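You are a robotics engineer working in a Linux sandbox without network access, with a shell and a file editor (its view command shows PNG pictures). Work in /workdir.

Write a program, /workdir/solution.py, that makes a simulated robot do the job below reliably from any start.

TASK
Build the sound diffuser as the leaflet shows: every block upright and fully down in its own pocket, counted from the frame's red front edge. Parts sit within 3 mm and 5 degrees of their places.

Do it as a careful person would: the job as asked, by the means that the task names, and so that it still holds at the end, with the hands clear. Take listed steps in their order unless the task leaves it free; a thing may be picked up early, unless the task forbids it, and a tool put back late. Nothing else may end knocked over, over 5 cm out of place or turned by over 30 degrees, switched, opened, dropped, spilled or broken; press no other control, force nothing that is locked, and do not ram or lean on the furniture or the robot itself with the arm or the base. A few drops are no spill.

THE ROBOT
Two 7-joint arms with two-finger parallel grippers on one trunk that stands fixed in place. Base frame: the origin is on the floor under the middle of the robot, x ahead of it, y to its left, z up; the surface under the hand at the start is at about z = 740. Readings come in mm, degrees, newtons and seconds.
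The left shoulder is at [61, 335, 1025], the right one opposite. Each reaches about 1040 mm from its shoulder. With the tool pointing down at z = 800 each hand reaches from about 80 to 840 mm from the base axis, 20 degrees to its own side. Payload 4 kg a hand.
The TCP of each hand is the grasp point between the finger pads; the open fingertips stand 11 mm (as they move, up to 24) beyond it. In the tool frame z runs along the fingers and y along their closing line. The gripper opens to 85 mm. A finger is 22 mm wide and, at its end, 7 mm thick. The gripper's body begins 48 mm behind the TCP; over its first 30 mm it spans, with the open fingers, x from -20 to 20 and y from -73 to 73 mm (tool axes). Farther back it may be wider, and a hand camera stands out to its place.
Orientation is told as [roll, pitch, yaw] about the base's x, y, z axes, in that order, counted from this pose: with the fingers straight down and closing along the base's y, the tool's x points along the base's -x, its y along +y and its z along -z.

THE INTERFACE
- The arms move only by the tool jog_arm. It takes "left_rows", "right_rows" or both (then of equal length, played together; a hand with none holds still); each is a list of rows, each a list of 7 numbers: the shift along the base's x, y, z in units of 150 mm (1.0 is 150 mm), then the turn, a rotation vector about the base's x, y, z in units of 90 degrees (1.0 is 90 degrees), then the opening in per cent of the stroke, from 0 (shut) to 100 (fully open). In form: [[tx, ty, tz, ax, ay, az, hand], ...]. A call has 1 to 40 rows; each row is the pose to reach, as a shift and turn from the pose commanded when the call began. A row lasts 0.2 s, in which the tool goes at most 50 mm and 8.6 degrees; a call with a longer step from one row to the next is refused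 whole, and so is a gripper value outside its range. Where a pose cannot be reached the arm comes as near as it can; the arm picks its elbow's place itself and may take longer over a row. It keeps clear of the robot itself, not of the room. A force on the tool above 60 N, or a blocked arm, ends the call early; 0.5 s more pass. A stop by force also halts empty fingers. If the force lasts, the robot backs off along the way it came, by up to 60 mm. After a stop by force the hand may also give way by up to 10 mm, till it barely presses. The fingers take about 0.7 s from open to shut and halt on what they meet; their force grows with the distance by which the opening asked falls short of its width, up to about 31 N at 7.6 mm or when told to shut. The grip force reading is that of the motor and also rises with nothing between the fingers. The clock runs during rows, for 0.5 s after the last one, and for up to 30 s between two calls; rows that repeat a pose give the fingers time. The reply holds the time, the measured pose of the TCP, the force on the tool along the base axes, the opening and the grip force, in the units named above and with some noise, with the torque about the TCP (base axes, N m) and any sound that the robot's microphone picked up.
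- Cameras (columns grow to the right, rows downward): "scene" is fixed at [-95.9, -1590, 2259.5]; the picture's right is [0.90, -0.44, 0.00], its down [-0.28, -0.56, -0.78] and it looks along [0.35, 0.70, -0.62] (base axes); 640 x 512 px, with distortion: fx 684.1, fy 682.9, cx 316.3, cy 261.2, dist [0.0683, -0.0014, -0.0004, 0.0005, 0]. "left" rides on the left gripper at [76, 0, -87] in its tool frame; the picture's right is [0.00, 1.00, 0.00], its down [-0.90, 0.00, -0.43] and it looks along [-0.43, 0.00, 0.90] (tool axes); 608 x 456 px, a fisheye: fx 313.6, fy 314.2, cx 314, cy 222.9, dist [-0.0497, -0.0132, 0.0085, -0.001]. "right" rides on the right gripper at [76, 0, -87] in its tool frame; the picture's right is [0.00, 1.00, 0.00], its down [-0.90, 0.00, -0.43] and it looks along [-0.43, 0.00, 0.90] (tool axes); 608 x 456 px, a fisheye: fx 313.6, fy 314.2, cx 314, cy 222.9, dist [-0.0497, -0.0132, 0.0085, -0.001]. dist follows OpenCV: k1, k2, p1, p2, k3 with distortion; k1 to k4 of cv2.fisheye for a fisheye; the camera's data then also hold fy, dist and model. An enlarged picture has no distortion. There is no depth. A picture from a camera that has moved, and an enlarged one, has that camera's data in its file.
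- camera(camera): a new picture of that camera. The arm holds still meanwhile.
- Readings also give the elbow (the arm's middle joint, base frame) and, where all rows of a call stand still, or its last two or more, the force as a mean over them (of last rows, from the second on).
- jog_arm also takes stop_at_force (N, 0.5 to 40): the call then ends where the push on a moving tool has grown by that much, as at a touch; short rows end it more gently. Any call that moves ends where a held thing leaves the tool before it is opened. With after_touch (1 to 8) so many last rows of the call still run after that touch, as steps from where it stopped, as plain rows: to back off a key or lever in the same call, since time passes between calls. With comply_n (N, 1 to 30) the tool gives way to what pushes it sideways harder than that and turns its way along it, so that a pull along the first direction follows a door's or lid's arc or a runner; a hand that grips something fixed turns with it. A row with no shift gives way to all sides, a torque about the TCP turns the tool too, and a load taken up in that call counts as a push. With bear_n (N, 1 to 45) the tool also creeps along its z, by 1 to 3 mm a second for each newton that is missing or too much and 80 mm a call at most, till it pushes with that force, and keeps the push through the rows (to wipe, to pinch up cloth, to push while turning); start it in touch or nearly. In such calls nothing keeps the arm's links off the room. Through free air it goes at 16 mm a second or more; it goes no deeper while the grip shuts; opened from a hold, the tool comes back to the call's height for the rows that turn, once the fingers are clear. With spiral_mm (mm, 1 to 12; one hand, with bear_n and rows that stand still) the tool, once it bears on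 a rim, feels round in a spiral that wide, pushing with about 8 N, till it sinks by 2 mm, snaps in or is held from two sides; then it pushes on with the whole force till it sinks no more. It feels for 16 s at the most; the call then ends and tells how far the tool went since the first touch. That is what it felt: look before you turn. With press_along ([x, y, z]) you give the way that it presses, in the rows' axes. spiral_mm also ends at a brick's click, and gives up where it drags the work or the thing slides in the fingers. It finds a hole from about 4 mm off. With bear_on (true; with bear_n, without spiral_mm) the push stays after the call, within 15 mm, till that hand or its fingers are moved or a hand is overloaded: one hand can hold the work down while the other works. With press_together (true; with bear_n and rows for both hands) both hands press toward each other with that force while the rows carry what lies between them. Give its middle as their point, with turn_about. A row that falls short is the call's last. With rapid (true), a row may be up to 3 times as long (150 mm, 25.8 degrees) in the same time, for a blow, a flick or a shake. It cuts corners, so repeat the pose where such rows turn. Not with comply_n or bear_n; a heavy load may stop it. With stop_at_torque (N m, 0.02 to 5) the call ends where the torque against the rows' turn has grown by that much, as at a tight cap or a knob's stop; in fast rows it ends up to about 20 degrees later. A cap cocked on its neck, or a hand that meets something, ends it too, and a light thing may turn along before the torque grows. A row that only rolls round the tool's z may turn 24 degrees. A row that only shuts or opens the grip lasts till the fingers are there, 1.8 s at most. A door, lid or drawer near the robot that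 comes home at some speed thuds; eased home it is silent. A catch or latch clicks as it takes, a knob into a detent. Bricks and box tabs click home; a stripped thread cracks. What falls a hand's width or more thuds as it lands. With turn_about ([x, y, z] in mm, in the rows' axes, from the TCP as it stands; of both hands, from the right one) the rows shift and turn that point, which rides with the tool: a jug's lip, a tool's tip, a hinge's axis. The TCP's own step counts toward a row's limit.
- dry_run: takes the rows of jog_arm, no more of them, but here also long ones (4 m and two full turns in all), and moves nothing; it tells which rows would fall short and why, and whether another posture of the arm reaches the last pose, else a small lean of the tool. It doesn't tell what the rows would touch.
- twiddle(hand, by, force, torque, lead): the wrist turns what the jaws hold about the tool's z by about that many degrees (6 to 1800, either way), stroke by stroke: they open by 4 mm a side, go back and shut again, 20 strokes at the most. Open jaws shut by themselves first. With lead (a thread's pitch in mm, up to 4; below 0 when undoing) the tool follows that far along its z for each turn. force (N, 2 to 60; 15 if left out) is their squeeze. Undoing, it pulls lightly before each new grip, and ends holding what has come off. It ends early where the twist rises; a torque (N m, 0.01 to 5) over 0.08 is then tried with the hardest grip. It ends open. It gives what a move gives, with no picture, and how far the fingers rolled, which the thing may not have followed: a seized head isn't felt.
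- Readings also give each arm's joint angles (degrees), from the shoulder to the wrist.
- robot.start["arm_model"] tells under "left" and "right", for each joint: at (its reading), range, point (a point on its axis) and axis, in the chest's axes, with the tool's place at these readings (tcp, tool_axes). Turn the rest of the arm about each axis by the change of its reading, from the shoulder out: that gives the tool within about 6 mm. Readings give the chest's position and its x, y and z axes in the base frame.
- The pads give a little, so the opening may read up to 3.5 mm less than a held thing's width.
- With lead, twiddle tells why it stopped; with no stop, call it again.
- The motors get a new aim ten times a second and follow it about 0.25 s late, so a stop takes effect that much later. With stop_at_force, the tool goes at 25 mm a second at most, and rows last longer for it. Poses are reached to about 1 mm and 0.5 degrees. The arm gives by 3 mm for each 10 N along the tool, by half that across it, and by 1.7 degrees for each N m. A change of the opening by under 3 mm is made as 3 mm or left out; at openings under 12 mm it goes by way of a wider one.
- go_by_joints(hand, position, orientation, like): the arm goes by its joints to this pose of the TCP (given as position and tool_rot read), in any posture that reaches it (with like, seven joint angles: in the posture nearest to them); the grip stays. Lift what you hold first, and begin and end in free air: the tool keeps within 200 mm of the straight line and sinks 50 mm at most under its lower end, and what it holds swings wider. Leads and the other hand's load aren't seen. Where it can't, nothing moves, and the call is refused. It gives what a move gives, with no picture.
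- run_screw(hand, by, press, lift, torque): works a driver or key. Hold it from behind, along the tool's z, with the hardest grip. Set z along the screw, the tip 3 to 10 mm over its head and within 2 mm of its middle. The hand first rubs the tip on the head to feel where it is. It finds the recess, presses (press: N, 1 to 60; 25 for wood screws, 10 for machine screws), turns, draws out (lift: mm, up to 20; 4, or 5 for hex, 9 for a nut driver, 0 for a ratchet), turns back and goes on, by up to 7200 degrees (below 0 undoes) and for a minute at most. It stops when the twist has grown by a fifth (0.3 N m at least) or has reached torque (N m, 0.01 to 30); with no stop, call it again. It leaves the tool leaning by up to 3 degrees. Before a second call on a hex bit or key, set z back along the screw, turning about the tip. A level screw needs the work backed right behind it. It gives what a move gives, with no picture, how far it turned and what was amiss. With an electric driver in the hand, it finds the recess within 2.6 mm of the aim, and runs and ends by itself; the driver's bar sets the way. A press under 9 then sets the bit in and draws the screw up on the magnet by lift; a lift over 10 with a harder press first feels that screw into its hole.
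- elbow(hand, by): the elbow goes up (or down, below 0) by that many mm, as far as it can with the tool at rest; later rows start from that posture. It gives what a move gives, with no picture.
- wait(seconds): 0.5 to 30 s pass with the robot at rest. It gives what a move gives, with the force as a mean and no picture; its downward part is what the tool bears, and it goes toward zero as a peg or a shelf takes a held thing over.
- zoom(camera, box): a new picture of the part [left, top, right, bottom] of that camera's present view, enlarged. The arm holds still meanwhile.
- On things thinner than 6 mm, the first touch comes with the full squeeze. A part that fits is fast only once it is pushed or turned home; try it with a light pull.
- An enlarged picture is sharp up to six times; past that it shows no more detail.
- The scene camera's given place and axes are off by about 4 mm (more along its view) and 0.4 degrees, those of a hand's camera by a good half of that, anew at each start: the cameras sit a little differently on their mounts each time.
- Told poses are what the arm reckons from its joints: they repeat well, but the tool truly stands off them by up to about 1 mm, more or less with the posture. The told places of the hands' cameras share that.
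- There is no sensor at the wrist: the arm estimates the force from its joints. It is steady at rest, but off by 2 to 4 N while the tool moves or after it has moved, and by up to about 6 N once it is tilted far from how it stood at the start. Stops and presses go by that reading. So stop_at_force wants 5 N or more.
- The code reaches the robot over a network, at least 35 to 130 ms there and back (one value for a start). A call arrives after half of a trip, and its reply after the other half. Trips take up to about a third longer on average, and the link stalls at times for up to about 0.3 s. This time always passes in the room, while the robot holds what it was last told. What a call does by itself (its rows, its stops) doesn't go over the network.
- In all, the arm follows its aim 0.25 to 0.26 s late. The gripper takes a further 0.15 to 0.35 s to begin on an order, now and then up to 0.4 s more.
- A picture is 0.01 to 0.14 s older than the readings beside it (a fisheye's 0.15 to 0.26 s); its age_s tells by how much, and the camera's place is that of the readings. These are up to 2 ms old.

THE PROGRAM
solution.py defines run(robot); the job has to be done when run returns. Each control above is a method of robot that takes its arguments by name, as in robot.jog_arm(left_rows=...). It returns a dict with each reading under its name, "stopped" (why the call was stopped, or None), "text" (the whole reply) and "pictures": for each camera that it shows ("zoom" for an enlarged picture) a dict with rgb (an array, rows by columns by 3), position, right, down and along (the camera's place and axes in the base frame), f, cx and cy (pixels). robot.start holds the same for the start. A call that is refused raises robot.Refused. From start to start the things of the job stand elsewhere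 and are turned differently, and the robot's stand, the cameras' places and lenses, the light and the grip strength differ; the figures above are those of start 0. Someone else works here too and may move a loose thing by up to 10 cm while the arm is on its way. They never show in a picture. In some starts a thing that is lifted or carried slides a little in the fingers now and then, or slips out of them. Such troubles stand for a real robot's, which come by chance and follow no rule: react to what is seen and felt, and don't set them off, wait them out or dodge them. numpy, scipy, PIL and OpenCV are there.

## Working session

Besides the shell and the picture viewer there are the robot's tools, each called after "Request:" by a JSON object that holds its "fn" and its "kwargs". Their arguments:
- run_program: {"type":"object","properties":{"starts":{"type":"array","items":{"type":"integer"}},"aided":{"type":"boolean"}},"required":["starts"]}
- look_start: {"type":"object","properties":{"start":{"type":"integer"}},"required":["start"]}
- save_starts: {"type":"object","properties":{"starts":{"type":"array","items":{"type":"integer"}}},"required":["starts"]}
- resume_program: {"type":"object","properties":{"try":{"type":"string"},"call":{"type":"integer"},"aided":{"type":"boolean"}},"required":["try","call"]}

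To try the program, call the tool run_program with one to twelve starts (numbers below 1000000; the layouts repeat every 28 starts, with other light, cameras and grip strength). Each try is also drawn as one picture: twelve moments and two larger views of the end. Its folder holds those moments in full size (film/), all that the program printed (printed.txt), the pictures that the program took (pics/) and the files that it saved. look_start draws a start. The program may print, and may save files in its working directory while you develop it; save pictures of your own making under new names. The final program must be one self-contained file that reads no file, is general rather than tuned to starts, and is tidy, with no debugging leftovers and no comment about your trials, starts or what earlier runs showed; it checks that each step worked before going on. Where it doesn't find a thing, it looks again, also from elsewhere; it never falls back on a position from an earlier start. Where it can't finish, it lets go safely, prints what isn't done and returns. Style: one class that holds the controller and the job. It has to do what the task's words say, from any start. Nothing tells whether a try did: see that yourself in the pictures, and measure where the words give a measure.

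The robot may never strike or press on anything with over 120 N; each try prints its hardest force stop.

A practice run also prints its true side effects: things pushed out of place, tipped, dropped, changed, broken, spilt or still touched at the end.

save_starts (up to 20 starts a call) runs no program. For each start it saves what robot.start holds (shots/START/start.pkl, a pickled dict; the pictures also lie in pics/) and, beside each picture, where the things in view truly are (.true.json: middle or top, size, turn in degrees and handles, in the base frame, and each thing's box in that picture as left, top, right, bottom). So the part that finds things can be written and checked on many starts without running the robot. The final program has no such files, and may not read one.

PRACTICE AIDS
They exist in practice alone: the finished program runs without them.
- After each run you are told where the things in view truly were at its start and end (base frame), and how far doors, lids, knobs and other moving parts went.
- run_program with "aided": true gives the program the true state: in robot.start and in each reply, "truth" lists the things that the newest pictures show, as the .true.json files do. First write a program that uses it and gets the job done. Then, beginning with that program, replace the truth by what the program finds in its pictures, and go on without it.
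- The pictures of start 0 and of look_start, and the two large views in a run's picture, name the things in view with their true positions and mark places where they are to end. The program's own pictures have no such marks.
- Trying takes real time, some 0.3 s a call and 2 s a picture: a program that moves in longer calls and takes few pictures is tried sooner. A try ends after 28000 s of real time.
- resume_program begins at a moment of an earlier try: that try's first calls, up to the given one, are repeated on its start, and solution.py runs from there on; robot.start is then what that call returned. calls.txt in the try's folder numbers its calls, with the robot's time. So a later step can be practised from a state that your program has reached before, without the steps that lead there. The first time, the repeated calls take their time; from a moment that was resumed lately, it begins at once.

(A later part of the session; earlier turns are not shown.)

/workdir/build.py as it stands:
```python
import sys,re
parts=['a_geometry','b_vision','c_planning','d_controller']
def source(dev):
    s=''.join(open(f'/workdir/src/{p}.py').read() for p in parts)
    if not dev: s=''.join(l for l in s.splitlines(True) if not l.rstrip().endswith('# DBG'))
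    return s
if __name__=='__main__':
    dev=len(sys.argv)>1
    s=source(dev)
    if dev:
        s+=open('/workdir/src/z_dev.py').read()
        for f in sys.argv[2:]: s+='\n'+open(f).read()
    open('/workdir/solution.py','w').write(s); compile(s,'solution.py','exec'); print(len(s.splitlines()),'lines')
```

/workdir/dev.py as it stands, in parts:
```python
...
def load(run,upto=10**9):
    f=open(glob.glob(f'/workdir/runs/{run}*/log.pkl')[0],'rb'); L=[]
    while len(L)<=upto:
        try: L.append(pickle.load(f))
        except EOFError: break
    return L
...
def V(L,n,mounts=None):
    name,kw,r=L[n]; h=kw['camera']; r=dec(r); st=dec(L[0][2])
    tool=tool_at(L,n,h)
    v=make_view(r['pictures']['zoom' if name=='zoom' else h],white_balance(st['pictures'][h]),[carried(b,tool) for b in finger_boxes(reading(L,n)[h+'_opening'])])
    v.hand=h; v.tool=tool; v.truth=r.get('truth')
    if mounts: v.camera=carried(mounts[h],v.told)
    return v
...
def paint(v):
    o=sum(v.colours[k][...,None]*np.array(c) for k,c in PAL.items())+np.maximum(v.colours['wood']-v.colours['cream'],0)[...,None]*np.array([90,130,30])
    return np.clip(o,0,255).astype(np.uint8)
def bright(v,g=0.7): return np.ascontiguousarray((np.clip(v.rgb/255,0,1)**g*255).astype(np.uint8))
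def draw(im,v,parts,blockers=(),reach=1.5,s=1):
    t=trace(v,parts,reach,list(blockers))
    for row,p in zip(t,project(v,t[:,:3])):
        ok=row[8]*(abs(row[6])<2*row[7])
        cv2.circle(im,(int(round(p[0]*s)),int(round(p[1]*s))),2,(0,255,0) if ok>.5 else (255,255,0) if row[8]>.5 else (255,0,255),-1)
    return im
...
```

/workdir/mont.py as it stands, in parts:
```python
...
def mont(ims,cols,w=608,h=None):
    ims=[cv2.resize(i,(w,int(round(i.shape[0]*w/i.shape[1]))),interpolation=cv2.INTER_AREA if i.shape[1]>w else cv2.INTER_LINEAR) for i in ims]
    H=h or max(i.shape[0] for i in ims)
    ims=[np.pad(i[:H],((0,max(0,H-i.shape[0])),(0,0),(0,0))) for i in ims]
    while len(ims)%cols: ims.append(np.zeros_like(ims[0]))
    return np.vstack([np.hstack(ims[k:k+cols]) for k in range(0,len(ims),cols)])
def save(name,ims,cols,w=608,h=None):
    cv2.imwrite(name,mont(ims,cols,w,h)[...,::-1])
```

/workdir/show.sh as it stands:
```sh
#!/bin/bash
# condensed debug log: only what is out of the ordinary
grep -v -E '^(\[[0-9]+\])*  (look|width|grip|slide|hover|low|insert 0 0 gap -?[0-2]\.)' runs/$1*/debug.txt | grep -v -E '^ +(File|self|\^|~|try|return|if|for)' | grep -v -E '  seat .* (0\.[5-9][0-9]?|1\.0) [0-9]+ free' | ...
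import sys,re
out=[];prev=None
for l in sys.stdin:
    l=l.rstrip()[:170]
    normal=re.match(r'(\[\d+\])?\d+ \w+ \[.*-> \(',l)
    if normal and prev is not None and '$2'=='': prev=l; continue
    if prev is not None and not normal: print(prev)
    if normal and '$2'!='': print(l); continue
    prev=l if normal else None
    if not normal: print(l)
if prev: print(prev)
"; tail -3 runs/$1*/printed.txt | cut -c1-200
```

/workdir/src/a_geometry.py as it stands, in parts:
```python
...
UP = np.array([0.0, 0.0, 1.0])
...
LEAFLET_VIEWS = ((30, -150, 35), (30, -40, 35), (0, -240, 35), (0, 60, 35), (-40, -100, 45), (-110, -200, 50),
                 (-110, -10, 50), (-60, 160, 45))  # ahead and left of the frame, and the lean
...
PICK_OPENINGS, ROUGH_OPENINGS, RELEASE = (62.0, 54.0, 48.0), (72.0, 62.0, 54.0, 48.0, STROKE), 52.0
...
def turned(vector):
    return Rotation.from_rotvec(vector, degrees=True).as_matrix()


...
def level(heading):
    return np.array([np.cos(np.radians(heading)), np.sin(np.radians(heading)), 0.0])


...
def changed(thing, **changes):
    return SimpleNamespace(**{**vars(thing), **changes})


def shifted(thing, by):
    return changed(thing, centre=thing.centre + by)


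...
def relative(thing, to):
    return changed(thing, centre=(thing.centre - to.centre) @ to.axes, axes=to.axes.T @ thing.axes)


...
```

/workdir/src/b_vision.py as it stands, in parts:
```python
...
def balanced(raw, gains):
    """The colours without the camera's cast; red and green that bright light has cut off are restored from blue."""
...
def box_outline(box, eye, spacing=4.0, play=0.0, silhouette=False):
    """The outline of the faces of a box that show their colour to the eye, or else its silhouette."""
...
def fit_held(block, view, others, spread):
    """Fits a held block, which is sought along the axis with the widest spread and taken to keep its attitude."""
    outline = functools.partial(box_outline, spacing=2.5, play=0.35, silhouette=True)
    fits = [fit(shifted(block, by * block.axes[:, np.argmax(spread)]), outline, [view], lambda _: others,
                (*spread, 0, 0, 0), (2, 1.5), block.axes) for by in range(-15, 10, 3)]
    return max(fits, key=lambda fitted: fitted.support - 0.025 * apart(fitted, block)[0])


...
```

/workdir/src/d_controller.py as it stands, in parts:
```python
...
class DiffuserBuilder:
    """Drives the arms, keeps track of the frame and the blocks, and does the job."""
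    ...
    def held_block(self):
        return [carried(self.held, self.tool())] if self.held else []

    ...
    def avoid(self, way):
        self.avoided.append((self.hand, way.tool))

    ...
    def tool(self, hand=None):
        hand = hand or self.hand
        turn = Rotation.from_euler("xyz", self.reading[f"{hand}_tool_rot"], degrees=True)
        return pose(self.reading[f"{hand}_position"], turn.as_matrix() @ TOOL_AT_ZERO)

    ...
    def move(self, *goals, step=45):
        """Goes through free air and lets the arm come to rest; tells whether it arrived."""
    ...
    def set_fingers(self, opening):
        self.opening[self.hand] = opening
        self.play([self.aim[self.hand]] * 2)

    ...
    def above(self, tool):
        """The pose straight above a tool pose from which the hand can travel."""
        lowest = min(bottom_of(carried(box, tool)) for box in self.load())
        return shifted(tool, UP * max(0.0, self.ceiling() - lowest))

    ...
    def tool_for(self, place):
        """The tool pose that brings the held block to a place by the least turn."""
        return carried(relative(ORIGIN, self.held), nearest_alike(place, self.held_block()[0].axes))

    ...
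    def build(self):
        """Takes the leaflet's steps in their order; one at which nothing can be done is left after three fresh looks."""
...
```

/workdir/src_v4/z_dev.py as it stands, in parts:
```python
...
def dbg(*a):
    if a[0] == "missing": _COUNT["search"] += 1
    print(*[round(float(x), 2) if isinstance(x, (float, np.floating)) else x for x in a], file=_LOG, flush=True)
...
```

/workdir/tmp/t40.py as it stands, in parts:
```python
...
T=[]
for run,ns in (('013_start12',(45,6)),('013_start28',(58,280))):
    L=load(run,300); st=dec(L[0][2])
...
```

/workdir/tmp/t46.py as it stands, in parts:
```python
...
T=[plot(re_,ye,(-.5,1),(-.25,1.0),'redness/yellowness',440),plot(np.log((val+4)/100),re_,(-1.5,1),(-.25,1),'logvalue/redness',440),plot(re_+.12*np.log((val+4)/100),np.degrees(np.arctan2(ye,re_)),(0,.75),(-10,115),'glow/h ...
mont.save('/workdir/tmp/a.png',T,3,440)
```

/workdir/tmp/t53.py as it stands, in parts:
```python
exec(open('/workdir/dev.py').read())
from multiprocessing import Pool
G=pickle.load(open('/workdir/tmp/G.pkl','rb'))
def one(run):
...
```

```bash
cd /workdir && for s in 1 4 11 30 31 33 34 37 57; do echo "== $s"; ./show.sh 013_start$s | grep -v -E "^straighten|supports|frame \(|^missing \[\] 1|^clock|^All" | grep -v -E "^(\[[0-9]+\])?[0-9]+ \w+ \[.*-> \(" | head -32; done
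```

```text
== 1
runs/013_start1/debug.txt:straighten left [ 24 27 -16 81 7 73 138] [-19 7 -4 103 -5 50 18]
runs/013_start1/debug.txt:straighten right [-43 35 -84 88 35 87 138] [-25 7 -11 103 -4 50 16]
runs/013_start1/debug.txt:straighten right [-103 34 -84 103 30 50 11] [-23 7 -8 103 -4 50 17]
runs/013_start1/debug.txt:leaflet [ 981.2 -177.1 863.5] [-0.8 -0.0 0.5]
runs/013_start1/debug.txt:missing [] 134
runs/013_start1/debug.txt:83 cream [ 513.7 -581.4 757. ] -> (2, 3) right 18 0 -12 -13 2.4
runs/013_start1/debug.txt:DROPPED cream [ 566.6 -439.4 898.7] 18.7
runs/013_start1/debug.txt:[62][64][66][68] fallen cream [ 542.6 -505.4 772. ] [ 544.7 -506.6 757. ] 0.0 1279.5 0.8 116 True
runs/013_start1/debug.txt:found cream [ 544.7 -506.6 757. ] 0.0 0.8 True
runs/013_start1/debug.txt:missing []
runs/013_start1/debug.txt:120 cream [ 617.1 -428.4 757. ] -> (2, 3) right 18 0 6 -13 2.3
runs/013_start1/debug.txt:154 cream [486.9 235.5 757. ] -> (1, 2) right 25 0 14 -13 2.9
runs/013_start1/debug.txt:187 cream [565.1 114.6 757. ] -> (0, 1) right 33 0 53 -13 3.1
runs/013_start1/debug.txt:221 cream [ 544.7 -506.6 757. ] -> (4, 1) right 8 0 -21 -13 3.1
runs/013_start1/debug.txt:252 cream [457.3 53.9 757. ] -> (3, 0) left 25 0 -25 -13 2.5
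runs/013_start1/debug.txt:straighten left [-103 37 -88 103 35 53 7] [-21 7 -7 103 -5 50 17]
runs/013_start1/debug.txt:[179][181][183]298 orange [ 689.5 -352.9 768. ] -> (0, 3) right 25 0 16 -12 1.9
runs/013_start1/debug.txt:336 orange [ 532.9 -429.6 768. ] -> (4, 3) right 18 0 20 -13 2.0
runs/013_start1/debug.txt:DROPPED orange [ 550.6 -299.8 920.8] 22.8
runs/013_start1/debug.txt:[220][222][224][226] fallen orange [ 550.6 -359.8 784. ] [ 545.3 -356.9 768. ] 0.0 1373.1 0.8 126 True
runs/013_start1/debug.txt:found orange [ 545.3 -356.9 768. ] 0.0 0.8 True
runs/013_start1/debug.txt:missing []
runs/013_start1/debug.txt:360 orange [ 545.3 -356.9 768. ] -> (3, 2) right 18 0 10 -13 1.8
runs/013_start1/debug.txt:393 orange [504.6 -10.8 768. ] -> (2, 1) right 18 0 5 -13 2.1
runs/013_start1/debug.txt:424 orange [ 488.9 -247.9 768. ] -> (4, 3) right 18 0 -29 -13 2.2
runs/013_start1/debug.txt:455 orange [ 607.4 -325.5 768. ] -> (1, 0) right 33 0 -3 -13 2.3
runs/013_start1/debug.txt:[313][315][317]489 teal [ 748.4 -453.9 779. ] -> (3, 3) right 18 0 -37 -13 2.6
runs/013_start1/debug.txt:521 teal [ 734.2 -562.6 779. ] -> (0, 2) right 33 0 -3 -13 3.0
runs/013_start1/debug.txt:552 teal [656.4 34.8 779. ] -> (1, 1) right 25 0 -5 -13 3.2
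runs/013_start1/debug.txt:581 teal [716.4 108.1 779. ] -> (4, 0) left 25 0 -2 -13 1.8
runs/013_start1/debug.txt:614 teal [672.2 178.2 779. ] -> (2, 0) left 33 0 -5 -12 3.4
runs/013_start1/debug.txt:DROPPED teal [664.6 180.2 938.7] 0.0
== 4
[46]plan None
[48]plan None
[50]plan None
[144]gone teal [624.9 221.7 779. ] 0.0 19 0.6 0.3
[153] fallen teal [600.9 275.7 808. ] [599.4 273.7 779. ] 0.0 1845.2 0.8 121 True
found teal [599.4 273.7 779. ] 0.0 0.8 True
DROPPED teal [619.5 398.6 937.5] 7.9
[380] fallen teal [655.5 512.6 772. ] [651.3 493.4 760. ] 90.0 3407.3 0.8 209 True
found teal [651.3 493.4 760. ] 90.0 0.8 True
607 teal [651.5 492.6 760. ] -> None left -31 12 71 None 5.0
 set down [ 430. -100. 779.] 0.0 0.9 58 -90
 seat cream [ 0.2 -0.6 0.1 ] 0.4 56 free [-14.4 0.2 -18.3] 89.5 0.4
== 11
 seat cream [ 0.0 0.3 -0.1] 0.4 29 free [ 0.0 0.3 -0.8] 0.2 0.4
touch [ 544.9 -243.3 795.4]
[152] fallen cream [ 498.5 -248.8 760. ] [ 495.3 -246.0 757. ] 0.0 1453.1 0.9 117 True
 fallen cream [ 840.5 -176.8 856. ] [ 853.0 -151.9 817.7] 73.0 395.9 0.3 47 False
found cream [ 495.3 -246.0 757. ] 0.0 0.9 True
DROPPED teal [ 544.6 -118.5 942.2] 28.3
[315] fallen teal [ 550.6 -190.5 772. ] [ 528.6 -195.4 760. ] 90.0 2857.3 0.8 178 True
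found teal [ 528.6 -195.4 760. ] 90.0 0.8 True
601 teal [ 528.6 -195.4 760. ] -> None right 15 0 27 None 4.4
 set down [430. 0. 760.] 90.0 0.1 15 0
[416]635 teal [430.5 1.0 760. ] -> None right 56 0 1 None 4.4
touch [379.7 -79.6 768.3]
 set down [ 380. -100. 779.] 0.0 0.0 -34 90
[574] seat cream [0.1 0.0 0.0] 0.2 67 free [-0.2 0.0 0.3] 1.6 0.2
== 30
== 31
 seat cream [-0.1 0.4 -0.1 ] 0.4 29 free [ 1.5 -16.7 -9.1] 89.5 0.5
== 33
DROPPED orange [ 539.2 -130.6 920.7] 2.4
[184] fallen orange [ 527.2 -130.6 760. ] [ 530.5 -128.4 768. ] 0.0 1419.3 0.8 121 True
found orange [ 530.5 -128.4 768. ] 0.0 0.8 True
593 teal [757.7 272.4 779. ] -> None left 15 0 -6 None 3.0
 set down [480. 0. 779.] 0.0 -0.0 15 0
DROPPED brown [634.7 111. 982.8] 0.0
[522] fallen brown [634.7 189. 772. ] [602.6 190.6 760. ] 90.0 3162.3 0.9 219 True
found brown [602.6 190.6 760. ] 90.0 0.9 True
DROPPED brown [766.3 199.9 982.3] 25.2
[541] fallen brown [724.3 289.9 772. ] [733.8 274.0 760. ] 90.0 3485.0 0.8 237 True
found brown [733.8 274.0 760. ] 90.0 0.8 True
809 brown [602.2 190.6 760. ] -> None right 56 0 -7 None 2.6
touch [ 379.2 -137. 810.1]
 set down [ 380. -150. 790.] 0.0 0.5 -34 90
896 brown [733.3 274.0 760. ] -> None left 56 0 -59 None 2.7
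touch [379.5 137.4 808.5]
 set down [380. 150. 790.] 0.0 0.2 -34 -90
touch [810.8 69.4 872.5]
 insert 0 0 gap 7.1 [-0.2, -0.2, -0.4]
 seat orange [-0.0 -0.4 0.1 ] 0.4 65 free [-0.1 -0.2 0.3] 1.2 0.4
== 34
== 37
== 57
[111] fallen cream [649.9 96.3 772. ] [648.0 96.3 757. ] 0.0 1767.7 0.9 152 True
found cream [648.0 96.3 757. ] 0.0 0.9 True
266 cream [648.6 95.4 757. ] -> None left 15 -12 -40 None 2.9
touch [474.8 100. 790.1]
 set down [480. 100. 757.] 0.0 2.4 15 0
 seat brown [-0.0 0.1 -0.0] 0.4 36 free [ 0.8 0.3 -2.3] 0.8 0.6
[540] seat cream [0.1 0.2 0.0] 0.2 61 free [-0.3 0.4 0.8] 1.0 0.2
 seat brown [-0.3 0.1 -0.2 ] 0.4 108 free [-0.6 0.0 0.7] 1.8 0.5
unseated (2, 2) None
[548] fallen brown [ 711.2 -170.8 844. ] [ 719.9 -163.5 807.5 ] 9.7 157.2 0.2 92 False
missing ['brown']
[565] fallen brown [ 712. -174. 844.] [ 718.1 -170. 806.2] 1.3 878.7 0.6 183 False
found brown [ 718.1 -170. 806.2] 1.3 0.6 False
 in its pocket (2, 2)tail: option used in invalid context -- 3
```

```bash
cd /workdir && sed -i 's#runs/$1\*/#runs/$1/#g' show.sh && sed -i "s#glob.glob(f'/workdir/runs/{run}\*/#glob.glob(f'/workdir/runs/{run}/#g" dev.py && cat > tmp/t54.py <<'EOF'
exec(open('/workdir/dev.py').read())
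G=pickle.load(open('/workdir/tmp/G.pkl','rb')); T=[]
for r,n,b,cam,sup in G:
    if (r,n) in (('013_start4',162),):
        L=load(r,n); v=changed(V(L,n),cover=[],camera=cam); f=fit_held(b,v,[],(3,1,0)); print(b.centre,f.centre,v.tool.centre)
        T+=[draw(bright(v),v,box_outline(f,v.camera.centre,2.5,.35,True)),paint(v)]
L=load('013_start28',300); v=V(L,280); T+=[paint(v)]
mont.save('/workdir/tmp/a.png',T,3,450)
EOF
python3 tmp/t54.py; grep -B4 "\[162\]" runs/013_start4/debug.txt
```

```text
[540.66 290.54 757.  ] [540.72 290.42 757.  ] [543.2 290.  780.2]
missing []
251 cream [539.88 290.26 757.  ] -> (1, 2) left -10 0 -7 83 8.69
[157]  look [ 0.78  0.28 -0.  ] 48.0
  width 40.0
[162]  grip [0.05 0.06 0.  ] 1.0 5
```

View /workdir/tmp/a.png

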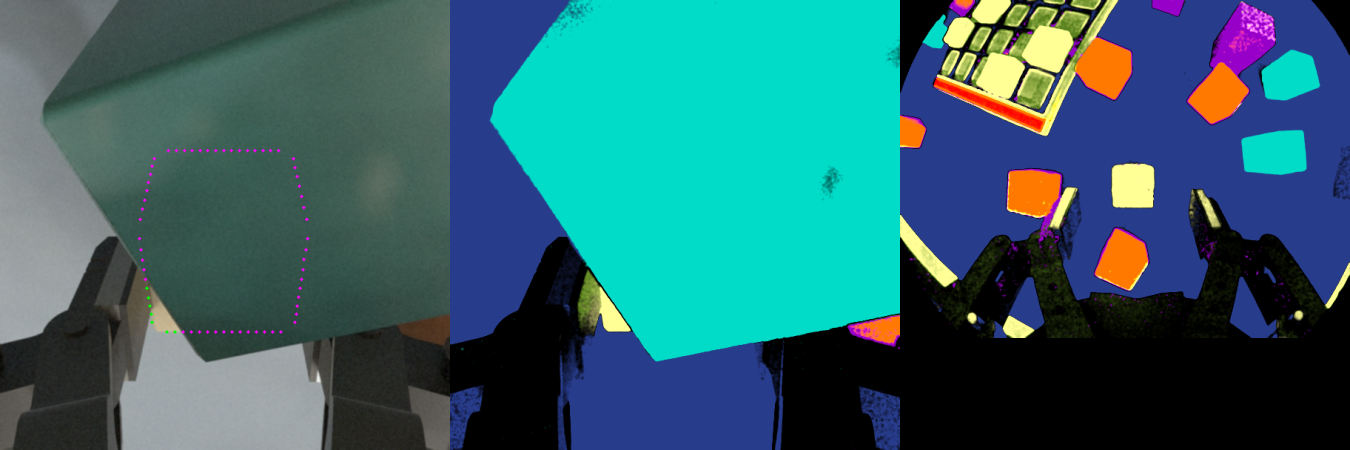

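```bash
cd /workdir && cat > tmp/inject.py <<'EOF'
LIMIT, SEARCHES = 2600, 40
_S = {}
_hover, _carry = DiffuserBuilder.hover, DiffuserBuilder.carry_out
def _setup(self):
    if not _S:
        r = _S["rng"] = np.random.default_rng(int(abs(self.robot.start["left_position"][0] * 1000 + self.robot.start["right_position"][1] * 10)) + SEED)
        _S["drops"] = {int(r.integers(1, 5)), int(r.integers(5, 10)), int(r.integers(10, 15)), int(r.integers(15, 18)), int(r.integers(18, 20))}
        _S["shift"] = int(r.integers(0, 20)) if r.random() < 0.5 else -1
def hover(self, place):
    view = _hover(self, place); r = _S["rng"]
    if view and len(self.filled) in _S["drops"]:
        _S["drops"].discard(len(self.filled))
        goal = self.above(self.tool_for(place))
        goal = shifted(goal, np.array([*r.normal(size=2) * r.choice([2, 15, 30]), 0]))
        self.move(goal)
        dbg("INJECT drop", self.held.kind, relative(self.held_block()[0], self.frame).centre, len(self.filled))
        self.held = None; self.set_fingers(46.0); self.robot.wait(seconds=1)
        self.last_seen, self.opening[self.hand] = self.tool().centre, RELEASE
        raise Dropped
    return view
def carry_out(self, move):
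    _setup(self); r = _S["rng"]
    if len(self.filled) == _S["shift"] and move.cell:
        _S["shift"] = -1
        by = level(r.uniform(0, 360)) * r.uniform(30, 90)
        dbg("INJECT shift", by)
        self.frame = changed(self.frame, centre=self.frame.centre + by, axes=turned(UP * r.uniform(-15, 15)) @ self.frame.axes)
    _carry(self, move)
DiffuserBuilder.hover, DiffuserBuilder.carry_out = hover, carry_out
SEED = 0
EOF
python3 build.py dev tmp/inject.py
```

```text
1693 lines
```

Request:
{"fn": "run_program", "kwargs": {"starts": [12,13,28,95,145,69,4,31], "aided": true}}

```text
start 12: the program ran to its end; ended at 1532 s after 916 calls; force stops 0; side effects: none; picture: runs/018_start12/film.png
truly, at the start (base frame, mm): diffuser frame middle [687.0, -167.0, 755.0], turned -91.0 degrees; cream diffuser block middle [601.0, 45.0, 757.0], turned 5.0 degrees; cream diffuser block middle [704.0, -611.0, 757.0], turned -81.0 degrees; cream diffuser block middle [468.0, 117.0, 757.0], turned -68.0 degrees; cream diffuser block middle [580.0, -435.0, 757.0], turned -121.0 degrees; orange diffuser block middle [487.0, -489.0, 768.0], turned -62.0 degrees; orange diffuser block middle [536.0, -255.0, 768.0], turned -117.0 degrees; cream diffuser block middle [569.0, 169.0, 757.0], turned -138.0 degrees; orange diffuser block middle [499.0, -30.0, 768.0], turned -77.0 degrees; orange diffuser block middle [643.0, -328.0, 768.0], turned 86.0 degrees; teal diffuser block middle [667.0, 119.0, 779.0], turned -99.0 degrees; teal diffuser block middle [662.0, -5.0, 779.0], turned -95.0 degrees; orange diffuser block middle [711.0, -437.0, 768.0], turned -86.0 degrees; teal diffuser block middle [657.0, 185.0, 779.0], turned -98.0 degrees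; teal diffuser block middle [792.0, -520.0, 779.0], turned -116.0 degrees; teal diffuser block middle [708.0, -513.0, 779.0], turned 120.0 degrees
truly, at the end (base frame, mm): diffuser frame middle [687.0, -166.0, 755.0], turned -91.0 degrees; cream diffuser block middle [717.0, -120.0, 775.0], turned -1.0 degrees; cream diffuser block middle [763.0, -167.0, 775.0], turned -91.0 degrees; cream diffuser block middle [625.0, -212.0, 775.0], turned -91.0 degrees; cream diffuser block middle [672.0, -74.0, 775.0], turned -1.0 degrees; orange diffuser block middle [762.0, -259.0, 786.0], turned -1.0 degrees; orange diffuser block middle [672.0, -166.0, 786.0], turned -91.0 degrees; cream diffuser block middle [671.0, -258.0, 775.0], turned 179.0 degrees; orange diffuser block middle [717.0, -212.0, 786.0], turned 179.0 degrees; orange diffuser block middle [765.0, -75.0, 786.0], turned 0.0 degrees; teal diffuser block middle [671.0, -119.0, 797.0], turned -90.0 degrees; teal diffuser block middle [624.0, -257.0, 797.0], turned -91.0 degrees; orange diffuser block middle [626.0, -119.0, 786.0], turned -91.0 degrees; teal diffuser block middle [718.0, -75.0, 797.0], turned -91.0 degrees; teal diffuser block middle [625.0, -166.0, 797.0], turned -1.0 degrees; teal diffuser block middle [763.0, -213.0, 797.0], turned 89.0 degrees
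All blocks are seated.
clock 1532.4 real 1395

start 13: the program ran to its end; ended at 2602 s after 1622 calls; force stops 0; side effects: sky brown is still touched; picture: runs/018_start13/film.png
truly, at the start (base frame, mm): diffuser frame middle [587.0, -65.0, 755.0], turned -84.0 degrees; cream diffuser block middle [418.0, 192.0, 757.0], turned -119.0 degrees; cream diffuser block middle [406.0, -368.0, 757.0], turned -87.0 degrees; cream diffuser block middle [412.0, 370.0, 757.0], turned 112.0 degrees; cream diffuser block middle [483.0, -325.0, 757.0], turned -86.0 degrees; orange diffuser block middle [367.0, -265.0, 768.0], turned -77.0 degrees; orange diffuser block middle [421.0, -155.0, 768.0], turned -87.0 degrees; cream diffuser block middle [480.0, 309.0, 757.0], turned 6.0 degrees; orange diffuser block middle [480.0, 135.0, 768.0], turned -91.0 degrees; orange diffuser block middle [559.0, -251.0, 768.0], turned -94.0 degrees; teal diffuser block middle [425.0, 71.0, 779.0], turned 110.0 degrees; teal diffuser block middle [565.0, 136.0, 779.0], turned -95.0 degrees; orange diffuser block middle [569.0, -313.0, 768.0], turned -85.0 degrees; teal diffuser block middle [636.0, 279.0, 779.0], turned -86.0 degrees; teal diffuser block middle [573.0, -456.0, 779.0], turned -114.0 degrees; teal diffuser block middle [619.0, -377.0, 779.0], turned -71.0 degrees
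truly, at the end (base frame, mm): diffuser frame middle [603.0, -106.0, 755.0], turned -72.0 degrees; cream diffuser block middle [618.0, -52.0, 775.0], turned -72.0 degrees; cream diffuser block middle [675.0, -82.0, 775.0], turned 18.0 degrees; cream diffuser block middle [560.0, -23.0, 775.0], turned -162.0 degrees; cream diffuser block middle [617.0, -198.0, 775.0], turned -72.0 degrees; orange diffuser block middle [647.0, 6.0, 786.0], turned 18.0 degrees; orange diffuser block middle [704.0, -170.0, 786.0], turned -73.0 degrees; cream diffuser block middle [559.0, -169.0, 775.0], turned -162.0 degrees; orange diffuser block middle [528.0, -78.0, 785.0], turned -72.0 degrees; orange diffuser block middle [646.0, -140.0, 786.0], turned -73.0 degrees; teal diffuser block middle [689.0, -126.0, 797.0], turned 108.0 degrees; teal diffuser block middle [603.0, -9.0, 797.0], turned -72.0 degrees; orange diffuser block middle [588.0, -110.0, 786.0], turned 108.0 degrees; teal diffuser block middle [573.0, -67.0, 797.0], turned -72.0 degrees; teal diffuser block middle [545.0, -128.0, 799.0], turned 108.0 degrees; teal diffuser block middle [573.0, -212.0, 797.0], turned -73.0 degrees
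ine(start, goal, step), stop_at_force=TOUCH) and apart(self.tool(), start)[1] < 1.5:
           ~~~~~~~~~^^^^^^^^^^^^^^^^^^^^^^^^^^^^^^^^^^^^^^^^^^^^^^
  File "solution.py", line 1000, in play
    return self.note(self.robot.jog_arm(**self.rows(path), **options), path[-1])
                     ~~~~~~~~~~~~~~~~~~^^^^^^^^^^^^^^^^^^^^^^^^^^^^^^
  File "solution.py", line 1653, in call
    if r.get("clock", 0) > LIMIT or _COUNT["search"] > SEARCHES: raise SystemError("dev limit")
                                                                 ^^^^^^^^^^^^^^^^^^^^^^^^^^^^^^
SystemError: dev limit

clock 2597.8 real 2620

start 28: the program ran to its end; ended at 1968 s after 1140 calls; force stops 0; side effects: none; picture: runs/018_start28/film.png
truly, at the start (base frame, mm): diffuser frame middle [693.0, -50.0, 755.0], turned -88.0 degrees; cream diffuser block middle [602.0, 181.0, 757.0], turned -90.0 degrees; cream diffuser block middle [583.0, -377.0, 757.0], turned -77.0 degrees; cream diffuser block middle [488.0, 368.0, 757.0], turned -2.0 degrees; cream diffuser block middle [583.0, -291.0, 757.0], turned -66.0 degrees; orange diffuser block middle [510.0, -312.0, 768.0], turned -93.0 degrees; orange diffuser block middle [534.0, -199.0, 768.0], turned -73.0 degrees; cream diffuser block middle [601.0, 297.0, 757.0], turned -60.0 degrees; orange diffuser block middle [495.0, 85.0, 768.0], turned -98.0 degrees; orange diffuser block middle [681.0, -215.0, 768.0], turned 86.0 degrees; teal diffuser block middle [699.0, 212.0, 779.0], turned -95.0 degrees; teal diffuser block middle [667.0, 152.0, 779.0], turned -86.0 degrees; orange diffuser block middle [707.0, -332.0, 768.0], turned -107.0 degrees; teal diffuser block middle [707.0, 325.0, 779.0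], turned -72.0 degrees; teal diffuser block middle [782.0, -411.0, 779.0], turned -63.0 degrees; teal diffuser block middle [679.0, -414.0, 779.0], turned -59.0 degrees
truly, at the end (base frame, mm): diffuser frame middle [693.0, -50.0, 755.0], turned -88.0 degrees; cream diffuser block middle [721.0, -3.0, 775.0], turned -88.0 degrees; cream diffuser block middle [680.0, -143.0, 775.0], turned -88.0 degrees; cream diffuser block middle [673.0, 42.0, 775.0], turned 2.0 degrees; cream diffuser block middle [768.0, -48.0, 775.0], turned -88.0 degrees; orange diffuser block middle [629.0, -7.0, 786.0], turned -87.0 degrees; orange diffuser block middle [725.0, -95.0, 786.0], turned -88.0 degrees; cream diffuser block middle [632.0, -99.0, 775.0], turned -88.0 degrees; orange diffuser block middle [765.0, 44.0, 786.0], turned -87.0 degrees; orange diffuser block middle [676.0, -50.0, 786.0], turned 92.0 degrees; teal diffuser block middle [771.0, -94.0, 797.0], turned 93.0 degrees; teal diffuser block middle [630.0, -53.0, 797.0], turned -88.0 degrees; orange diffuser block middle [772.0, -139.0, 786.0], turned -87.0 degrees; teal diffuser block middle [719.0, 42.0, 797.0], turned -88.0 degrees; teal diffuser block middle [675.0, -5.0, 797.0], turned -88.0 degrees; teal diffuser block middle [634.0, -145.0, 797.0], turned -88.0 degrees
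Not done: no block is seated in column 2, row 4.
clock 1967.7 real 1765

start 95: the program ran to its end; ended at 296 s after 164 calls; force stops 0; side effects: sky cream is still touched; picture: runs/018_start95/film.png
truly, at the start (base frame, mm): diffuser frame middle [643.0, -9.0, 755.0], turned -94.0 degrees; cream diffuser block middle [532.0, 181.0, 757.0], turned -78.0 degrees; cream diffuser block middle [471.0, -347.0, 757.0], turned -105.0 degrees; cream diffuser block middle [510.0, 432.0, 757.0], turned -94.0 degrees; cream diffuser block middle [546.0, -249.0, 757.0], turned -70.0 degrees; orange diffuser block middle [429.0, -266.0, 768.0], turned -65.0 degrees; orange diffuser block middle [482.0, -176.0, 768.0], turned -125.0 degrees; cream diffuser block middle [545.0, 309.0, 757.0], turned -75.0 degrees; orange diffuser block middle [462.0, 77.0, 768.0], turned -118.0 degrees; orange diffuser block middle [655.0, -195.0, 768.0], turned -81.0 degrees; teal diffuser block middle [635.0, 249.0, 779.0], turned -86.0 degrees; teal diffuser block middle [649.0, 176.0, 779.0], turned -105.0 degrees; orange diffuser block middle [585.0, -320.0, 768.0], turned -1.0 degrees; teal diffuser block middle [478.0, 278.0, 779.0], turned -115.0 degrees; teal diffuser block middle [747.0, -370.0, 779.0], turned -111.0 degrees; teal diffuser block middle [679.0, -303.0, 779.0], turned -83.0 degrees
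truly, at the end (base frame, mm): diffuser frame middle [643.0, -9.0, 755.0], turned -94.0 degrees; cream diffuser block middle [532.0, 181.0, 757.0], turned -78.0 degrees; cream diffuser block middle [620.0, -100.0, 775.0], turned -94.0 degrees; cream diffuser block middle [678.0, 83.0, 885.0], turned 85.0 degrees; cream diffuser block middle [546.0, -249.0, 757.0], turned -70.0 degrees; orange diffuser block middle [429.0, -266.0, 768.0], turned -65.0 degrees; orange diffuser block middle [482.0, -176.0, 768.0], turned -125.0 degrees; cream diffuser block middle [633.0, 84.0, 775.0], turned -94.0 degrees; orange diffuser block middle [462.0, 77.0, 768.0], turned -118.0 degrees; orange diffuser block middle [655.0, -195.0, 768.0], turned -81.0 degrees; teal diffuser block middle [635.0, 249.0, 779.0], turned -86.0 degrees; teal diffuser block middle [649.0, 176.0, 779.0], turned -105.0 degrees; orange diffuser block middle [585.0, -320.0, 768.0], turned -1.0 degrees; teal diffuser block middle [478.0, 278.0, 779.0], turned -115.0 degrees; teal diffuser block middle [747.0, -370.0, 779.0], turned -111.0 degrees; teal diffuser block middle [679.0, -303.0, 779.0], turned -83.0 degrees
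Stopped: row 1 steps farther than a row can; nothing moved.
rts):
               ~~~~~~~~~^^^^^^
  File "solution.py", line 1000, in play
    return self.note(self.robot.jog_arm(**self.rows(path), **options), path[-1])
                     ~~~~~~~~~~~~~~~~~~^^^^^^^^^^^^^^^^^^^^^^^^^^^^^^
  File "solution.py", line 1649, in call
    try: r = getattr(s._r, name)(**kw)
             ~~~~~~~~~~~~~~~~~~~^^^^^^
           ~~~~~~~~~~~~^^
Refused: row 1 steps farther than a row can; nothing moved

clock 292.2 real 287

start 145: the program ran to its end; ended at 1273 s after 767 calls; force stops 0; side effects: none; picture: runs/018_start145/film.png
truly, at the start (base frame, mm): diffuser frame middle [728.0, 5.0, 755.0], turned -179.0 degrees; cream diffuser block middle [578.0, 288.0, 757.0], turned 86.0 degrees; cream diffuser block middle [559.0, -401.0, 757.0], turned -100.0 degrees; cream diffuser block middle [617.0, 524.0, 757.0], turned -69.0 degrees; cream diffuser block middle [527.0, -228.0, 757.0], turned -75.0 degrees; orange diffuser block middle [611.0, -281.0, 768.0], turned -59.0 degrees; orange diffuser block middle [540.0, -66.0, 768.0], turned -104.0 degrees; cream diffuser block middle [582.0, 349.0, 757.0], turned -79.0 degrees; orange diffuser block middle [551.0, 212.0, 768.0], turned -64.0 degrees; orange diffuser block middle [610.0, -152.0, 768.0], turned -103.0 degrees; teal diffuser block middle [758.0, 271.0, 779.0], turned -96.0 degrees; teal diffuser block middle [676.0, 160.0, 779.0], turned -89.0 degrees; orange diffuser block middle [543.0, -135.0, 768.0], turned -120.0 degrees; teal diffuser block middle [667.0, 318.0, 779.0], turned -105.0 degrees; teal diffuser block middle [773.0, -302.0, 779.0], turned -112.0 degrees; teal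 diffuser block middle [704.0, -304.0, 779.0], turned -15.0 degrees
truly, at the end (base frame, mm): diffuser frame middle [728.0, 5.0, 755.0], turned -179.0 degrees; cream diffuser block middle [774.0, -23.0, 775.0], turned -179.0 degrees; cream diffuser block middle [636.0, 19.0, 775.0], turned -89.0 degrees; cream diffuser block middle [819.0, 24.0, 775.0], turned -89.0 degrees; cream diffuser block middle [730.0, -71.0, 775.0], turned -89.0 degrees; orange diffuser block middle [822.0, -68.0, 786.0], turned -88.0 degrees; orange diffuser block middle [637.0, -73.0, 786.0], turned -178.0 degrees; cream diffuser block middle [680.0, 67.0, 775.0], turned -88.0 degrees; orange diffuser block middle [682.0, -26.0, 786.0], turned -88.0 degrees; orange diffuser block middle [727.0, 21.0, 786.0], turned -89.0 degrees; teal diffuser block middle [820.0, -22.0, 797.0], turned -89.0 degrees; teal diffuser block middle [634.0, 65.0, 797.0], turned -89.0 degrees; orange diffuser block middle [772.0, 68.0, 786.0], turned -88.0 degrees; teal diffuser block middle [726.0, 67.0, 797.0], turned -89.0 degrees; teal diffuser block middle [773.0, 23.0, 797.0], turned -178.0 degrees; teal diffuser block middle [684.0, -72.0, 797.0], turned 1.0 degrees
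All blocks are seated.
clock 1272.8 real 1167

start 69: the program ran to its end; ended at 2452 s after 1287 calls; force stops 0; side effects: none; picture: runs/018_start69/film.png
truly, at the start (base frame, mm): diffuser frame middle [587.0, -65.0, 755.0], turned -84.0 degrees; cream diffuser block middle [418.0, 192.0, 757.0], turned -119.0 degrees; cream diffuser block middle [406.0, -368.0, 757.0], turned -87.0 degrees; cream diffuser block middle [412.0, 370.0, 757.0], turned 112.0 degrees; cream diffuser block middle [483.0, -325.0, 757.0], turned -86.0 degrees; orange diffuser block middle [367.0, -265.0, 768.0], turned -77.0 degrees; orange diffuser block middle [421.0, -155.0, 768.0], turned -87.0 degrees; cream diffuser block middle [480.0, 309.0, 757.0], turned 6.0 degrees; orange diffuser block middle [480.0, 135.0, 768.0], turned -91.0 degrees; orange diffuser block middle [559.0, -251.0, 768.0], turned -94.0 degrees; teal diffuser block middle [425.0, 71.0, 779.0], turned 110.0 degrees; teal diffuser block middle [565.0, 136.0, 779.0], turned -95.0 degrees; orange diffuser block middle [569.0, -313.0, 768.0], turned -85.0 degrees; teal diffuser block middle [636.0, 279.0, 779.0], turned -86.0 degrees; teal diffuser block middle [573.0, -456.0, 779.0], turned -114.0 degrees; teal diffuser block middle [619.0, -377.0, 779.0], turned -71.0 degrees
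truly, at the end (base frame, mm): diffuser frame middle [587.0, -65.0, 755.0], turned -84.0 degrees; cream diffuser block middle [561.0, 24.0, 775.0], turned -84.0 degrees; cream diffuser block middle [663.0, -57.0, 775.0], turned 6.0 degrees; cream diffuser block middle [272.0, -44.0, 757.0], turned -105.0 degrees; cream diffuser block middle [580.0, -159.0, 775.0], turned -84.0 degrees; orange diffuser block middle [520.0, -26.0, 786.0], turned -174.0 degrees; orange diffuser block middle [621.0, -108.0, 786.0], turned -83.0 degrees; cream diffuser block middle [611.0, -16.0, 775.0], turned 6.0 degrees; orange diffuser block middle [653.0, 34.0, 786.0], turned -84.0 degrees; orange diffuser block middle [571.0, -67.0, 786.0], turned -84.0 degrees; teal diffuser block middle [534.0, -163.0, 797.0], turned 96.0 degrees; teal diffuser block middle [607.0, 30.0, 797.0], turned -84.0 degrees; orange diffuser block middle [673.0, -164.0, 791.0], turned -84.0 degrees; teal diffuser block middle [565.0, -21.0, 797.0], turned -84.0 degrees; teal diffuser block middle [667.0, -103.0, 797.0], turned 96.0 degrees; teal diffuser block middle [525.0, -72.0, 797.0], turned 96.0 degrees
Not done: no block is seated in column 4, row 1.
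clock 2451.9 real 2168

start 4: the program ran to its end; ended at 1348 s after 828 calls; force stops 0; side effects: none; picture: runs/018_start4/film.png
truly, at the start (base frame, mm): diffuser frame middle [647.0, 47.0, 755.0], turned -97.0 degrees; cream diffuser block middle [540.0, 291.0, 757.0], turned -97.0 degrees; cream diffuser block middle [576.0, -378.0, 757.0], turned -90.0 degrees; cream diffuser block middle [618.0, 477.0, 757.0], turned -146.0 degrees; cream diffuser block middle [460.0, -142.0, 757.0], turned -61.0 degrees; orange diffuser block middle [496.0, -283.0, 768.0], turned -69.0 degrees; orange diffuser block middle [530.0, -133.0, 768.0], turned -62.0 degrees; cream diffuser block middle [454.0, 328.0, 757.0], turned -77.0 degrees; orange diffuser block middle [506.0, 231.0, 768.0], turned -85.0 degrees; orange diffuser block middle [665.0, -148.0, 768.0], turned -86.0 degrees; teal diffuser block middle [663.0, 311.0, 779.0], turned -104.0 degrees; teal diffuser block middle [625.0, 222.0, 779.0], turned -76.0 degrees; orange diffuser block middle [609.0, -217.0, 768.0], turned -88.0 degrees; teal diffuser block middle [624.0, 399.0, 779.0], turned -86.0 degrees; teal diffuser block middle [677.0, -371.0, 779.0], turned -113.0 degrees; teal diffuser block middle [621.0, -299.0, 779.0], turned -67.0 degrees
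truly, at the end (base frame, mm): diffuser frame middle [647.0, 47.0, 755.0], turned -97.0 degrees; cream diffuser block middle [642.0, 140.0, 775.0], turned 173.0 degrees; cream diffuser block middle [682.0, 89.0, 775.0], turned 173.0 degrees; cream diffuser block middle [722.0, 38.0, 775.0], turned -98.0 degrees; cream diffuser block middle [620.0, -42.0, 775.0], turned -97.0 degrees; orange diffuser block middle [732.0, 130.0, 786.0], turned -7.0 degrees; orange diffuser block middle [590.0, 100.0, 786.0], turned -6.0 degrees; cream diffuser block middle [579.0, 9.0, 775.0], turned -97.0 degrees; orange diffuser block middle [631.0, 49.0, 786.0], turned -97.0 degrees; orange diffuser block middle [711.0, -54.0, 786.0], turned -97.0 degrees; teal diffuser block middle [585.0, 54.0, 797.0], turned -97.0 degrees; teal diffuser block middle [687.0, 134.0, 797.0], turned -97.0 degrees; orange diffuser block middle [671.0, -2.0, 786.0], turned -97.0 degrees; teal diffuser block middle [637.0, 94.0, 797.0], turned -97.0 degrees; teal diffuser block middle [717.0, -7.0, 797.0], turned 173.0 degrees; teal diffuser block middle [574.0, -37.0, 797.0], turned -97.0 degrees
All blocks are seated.
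clock 1347.9 real 1221

start 31: the program ran to its end; ended at 1012 s after 663 calls; force stops 0; side effects: none; picture: runs/018_start31/film.png
truly, at the start (base frame, mm): diffuser frame middle [499.0, -156.0, 755.0], turned 3.0 degrees; cream diffuser block middle [386.0, 1.0, 757.0], turned -128.0 degrees; cream diffuser block middle [518.0, -526.0, 757.0], turned -85.0 degrees; cream diffuser block middle [381.0, 218.0, 757.0], turned -100.0 degrees; cream diffuser block middle [539.0, -407.0, 757.0], turned -78.0 degrees; orange diffuser block middle [362.0, -411.0, 768.0], turned -132.0 degrees; orange diffuser block middle [488.0, -339.0, 768.0], turned -84.0 degrees; cream diffuser block middle [519.0, 124.0, 757.0], turned 79.0 degrees; orange diffuser block middle [459.0, 2.0, 768.0], turned -79.0 degrees; orange diffuser block middle [613.0, -338.0, 768.0], turned -4.0 degrees; teal diffuser block middle [675.0, 124.0, 779.0], turned -105.0 degrees; teal diffuser block middle [560.0, 54.0, 779.0], turned -55.0 degrees; orange diffuser block middle [547.0, -330.0, 768.0], turned -90.0 degrees; teal diffuser block middle [591.0, 201.0, 779.0], turned -71.0 degrees; teal diffuser block middle [590.0, -572.0, 779.0], turned -110.0 degrees; teal diffuser block middle [620.0, -476.0, 779.0], turned -108.0 degrees
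truly, at the end (base frame, mm): diffuser frame middle [499.0, -157.0, 755.0], turned 3.0 degrees; cream diffuser block middle [547.0, -217.0, 775.0], turned -178.0 degrees; cream diffuser block middle [496.0, -81.0, 775.0], turned -88.0 degrees; cream diffuser block middle [591.0, -169.0, 775.0], turned -177.0 degrees; cream diffuser block middle [451.0, -129.0, 775.0], turned 2.0 degrees; orange diffuser block middle [456.0, -222.0, 786.0], turned -177.0 degrees; orange diffuser block middle [403.0, -85.0, 786.0], turned -87.0 degrees; cream diffuser block middle [407.0, -177.0, 775.0], turned 3.0 degrees; orange diffuser block middle [543.0, -125.0, 786.0], turned 2.0 degrees; orange diffuser block middle [587.0, -77.0, 786.0], turned 2.0 degrees; teal diffuser block middle [405.0, -131.0, 797.0], turned -177.0 degrees; teal diffuser block middle [541.0, -79.0, 797.0], turned -88.0 degrees; orange diffuser block middle [499.0, -173.0, 786.0], turned -88.0 degrees; teal diffuser block middle [453.0, -175.0, 797.0], turned -178.0 degrees; teal diffuser block middle [501.0, -219.0, 797.0], turned -87.0 degrees; teal diffuser block middle [593.0, -214.0, 797.0], turned -88.0 degrees
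All blocks are seated.
clock 1011.5 real 946
```

```bash
cd /workdir; cat > show.sh <<'EOF'
#!/bin/bash
# condensed debug log: only what is out of the ordinary
grep -v -E '^(\[[0-9]+\])*  (look|width|grip|slide|hover|low|insert 0 0 gap -?[0-2]\.)' runs/$1/debug.txt | grep -v -E '^ +(File|self|\^|~|try|return|if|for)' | grep -v -E '  seat .* (0\.[5-9][0-9]?|1\.0) [0-9]+ free' | grep -v -E 'mount|plan \(|^leaflet|^missing \[\]|straighten [lr]|supports|frame \(' | sed -E 's/^(\[[0-9]+\])*(\[[0-9]+\])/\2/; s/stopped in row [0-9]+ \((left|right) hand\): the force on the tool changed by as [a-z]*/touch/; s/np.float[0-9]*//g' | grep -v 'the held thing left' | python3 -c "
import sys,re
prev=None
def r(m):
    x=float(m.group(0)); return str(int(round(x))) if abs(x)>=10 else '%.2g'%x
for l in sys.stdin:
    l=re.sub(r'\[ ','[',re.sub(r' +',' ',re.sub(r'-?\d+\.\d*',r,l.rstrip()))).replace(' ]',']').replace('True','T').replace('False','F')[:150]
    normal=re.match(r'(\[\d+\])?\d+ \w+ \[.*-> \(',l)
    if normal and '$2'=='': prev=l; continue
    if prev is not None: print(prev); prev=None
    print(l)
"; tail -n 2 runs/$1/printed.txt | cut -c1-200
EOF
./show.sh 018_start95; tail -n 42 runs/018_start95/debug.txt | grep -E "File|hover|slide|low" | cut -c1-120 | head -30
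```

```text
86 cream [468 -348 757] -> (4, 1) right 8 0 -15 -4 2.5
[65] fallen cream [458 -420 760] [456 -423 757] 0 1356 0.93 112 T
 fallen cream [764 -222 856] [759 -234 882] 81 83 0.33 9 F
found cream [456 -423 757] 0 0.93 T
124 cream [456 -423 757] -> (4, 1) right 8 0 -11 -4 2.5
 seat cream [0.07 -0.48 -0.18] 0.41 29 free [-15 -0.23 -15] 90 0.59
205 cream [511 432 757] -> (1, 2) left 18 0 -5 -4 2.4
[122]INJECT drop cream [-42 22 135] 2
[135]gone teal [478 278 779] 1 12 0.74 0.26
 fallen cream [682 85 796] [679 83 784] 89 1442 0.79 117 F
found cream [679 83 784] 89 0.79 F
 fallen teal [490 271 772] [463 268 776] 84 150 0.82 11 F
missing ['teal']
[152] fallen teal [484 294 784] [478 277 779] 0 1354 0.62 109 T
found teal [478 277 779] 0 0.62 T
271 cream [679 83 784] -> None left 49 -24 -36 None 4.7
Traceback (most recent call last):
Refused: row 1 steps farther than a row can; nothing moved

Traceback (most recent call last):
Refused: row 1 steps farther than a row can; nothing moved


clock 292.2 real 287
  File "solution.py", line 1660, in run
  File "solution.py", line 1619, in run
  File "solution.py", line 1607, in leave
  File "solution.py", line 1462, in set_down
  File "solution.py", line 1061, in travel
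  File "solution.py", line 1007, in move
  File "solution.py", line 1007, in <genexpr>
  File "solution.py", line 1000, in play
  File "solution.py", line 1649, in call
```

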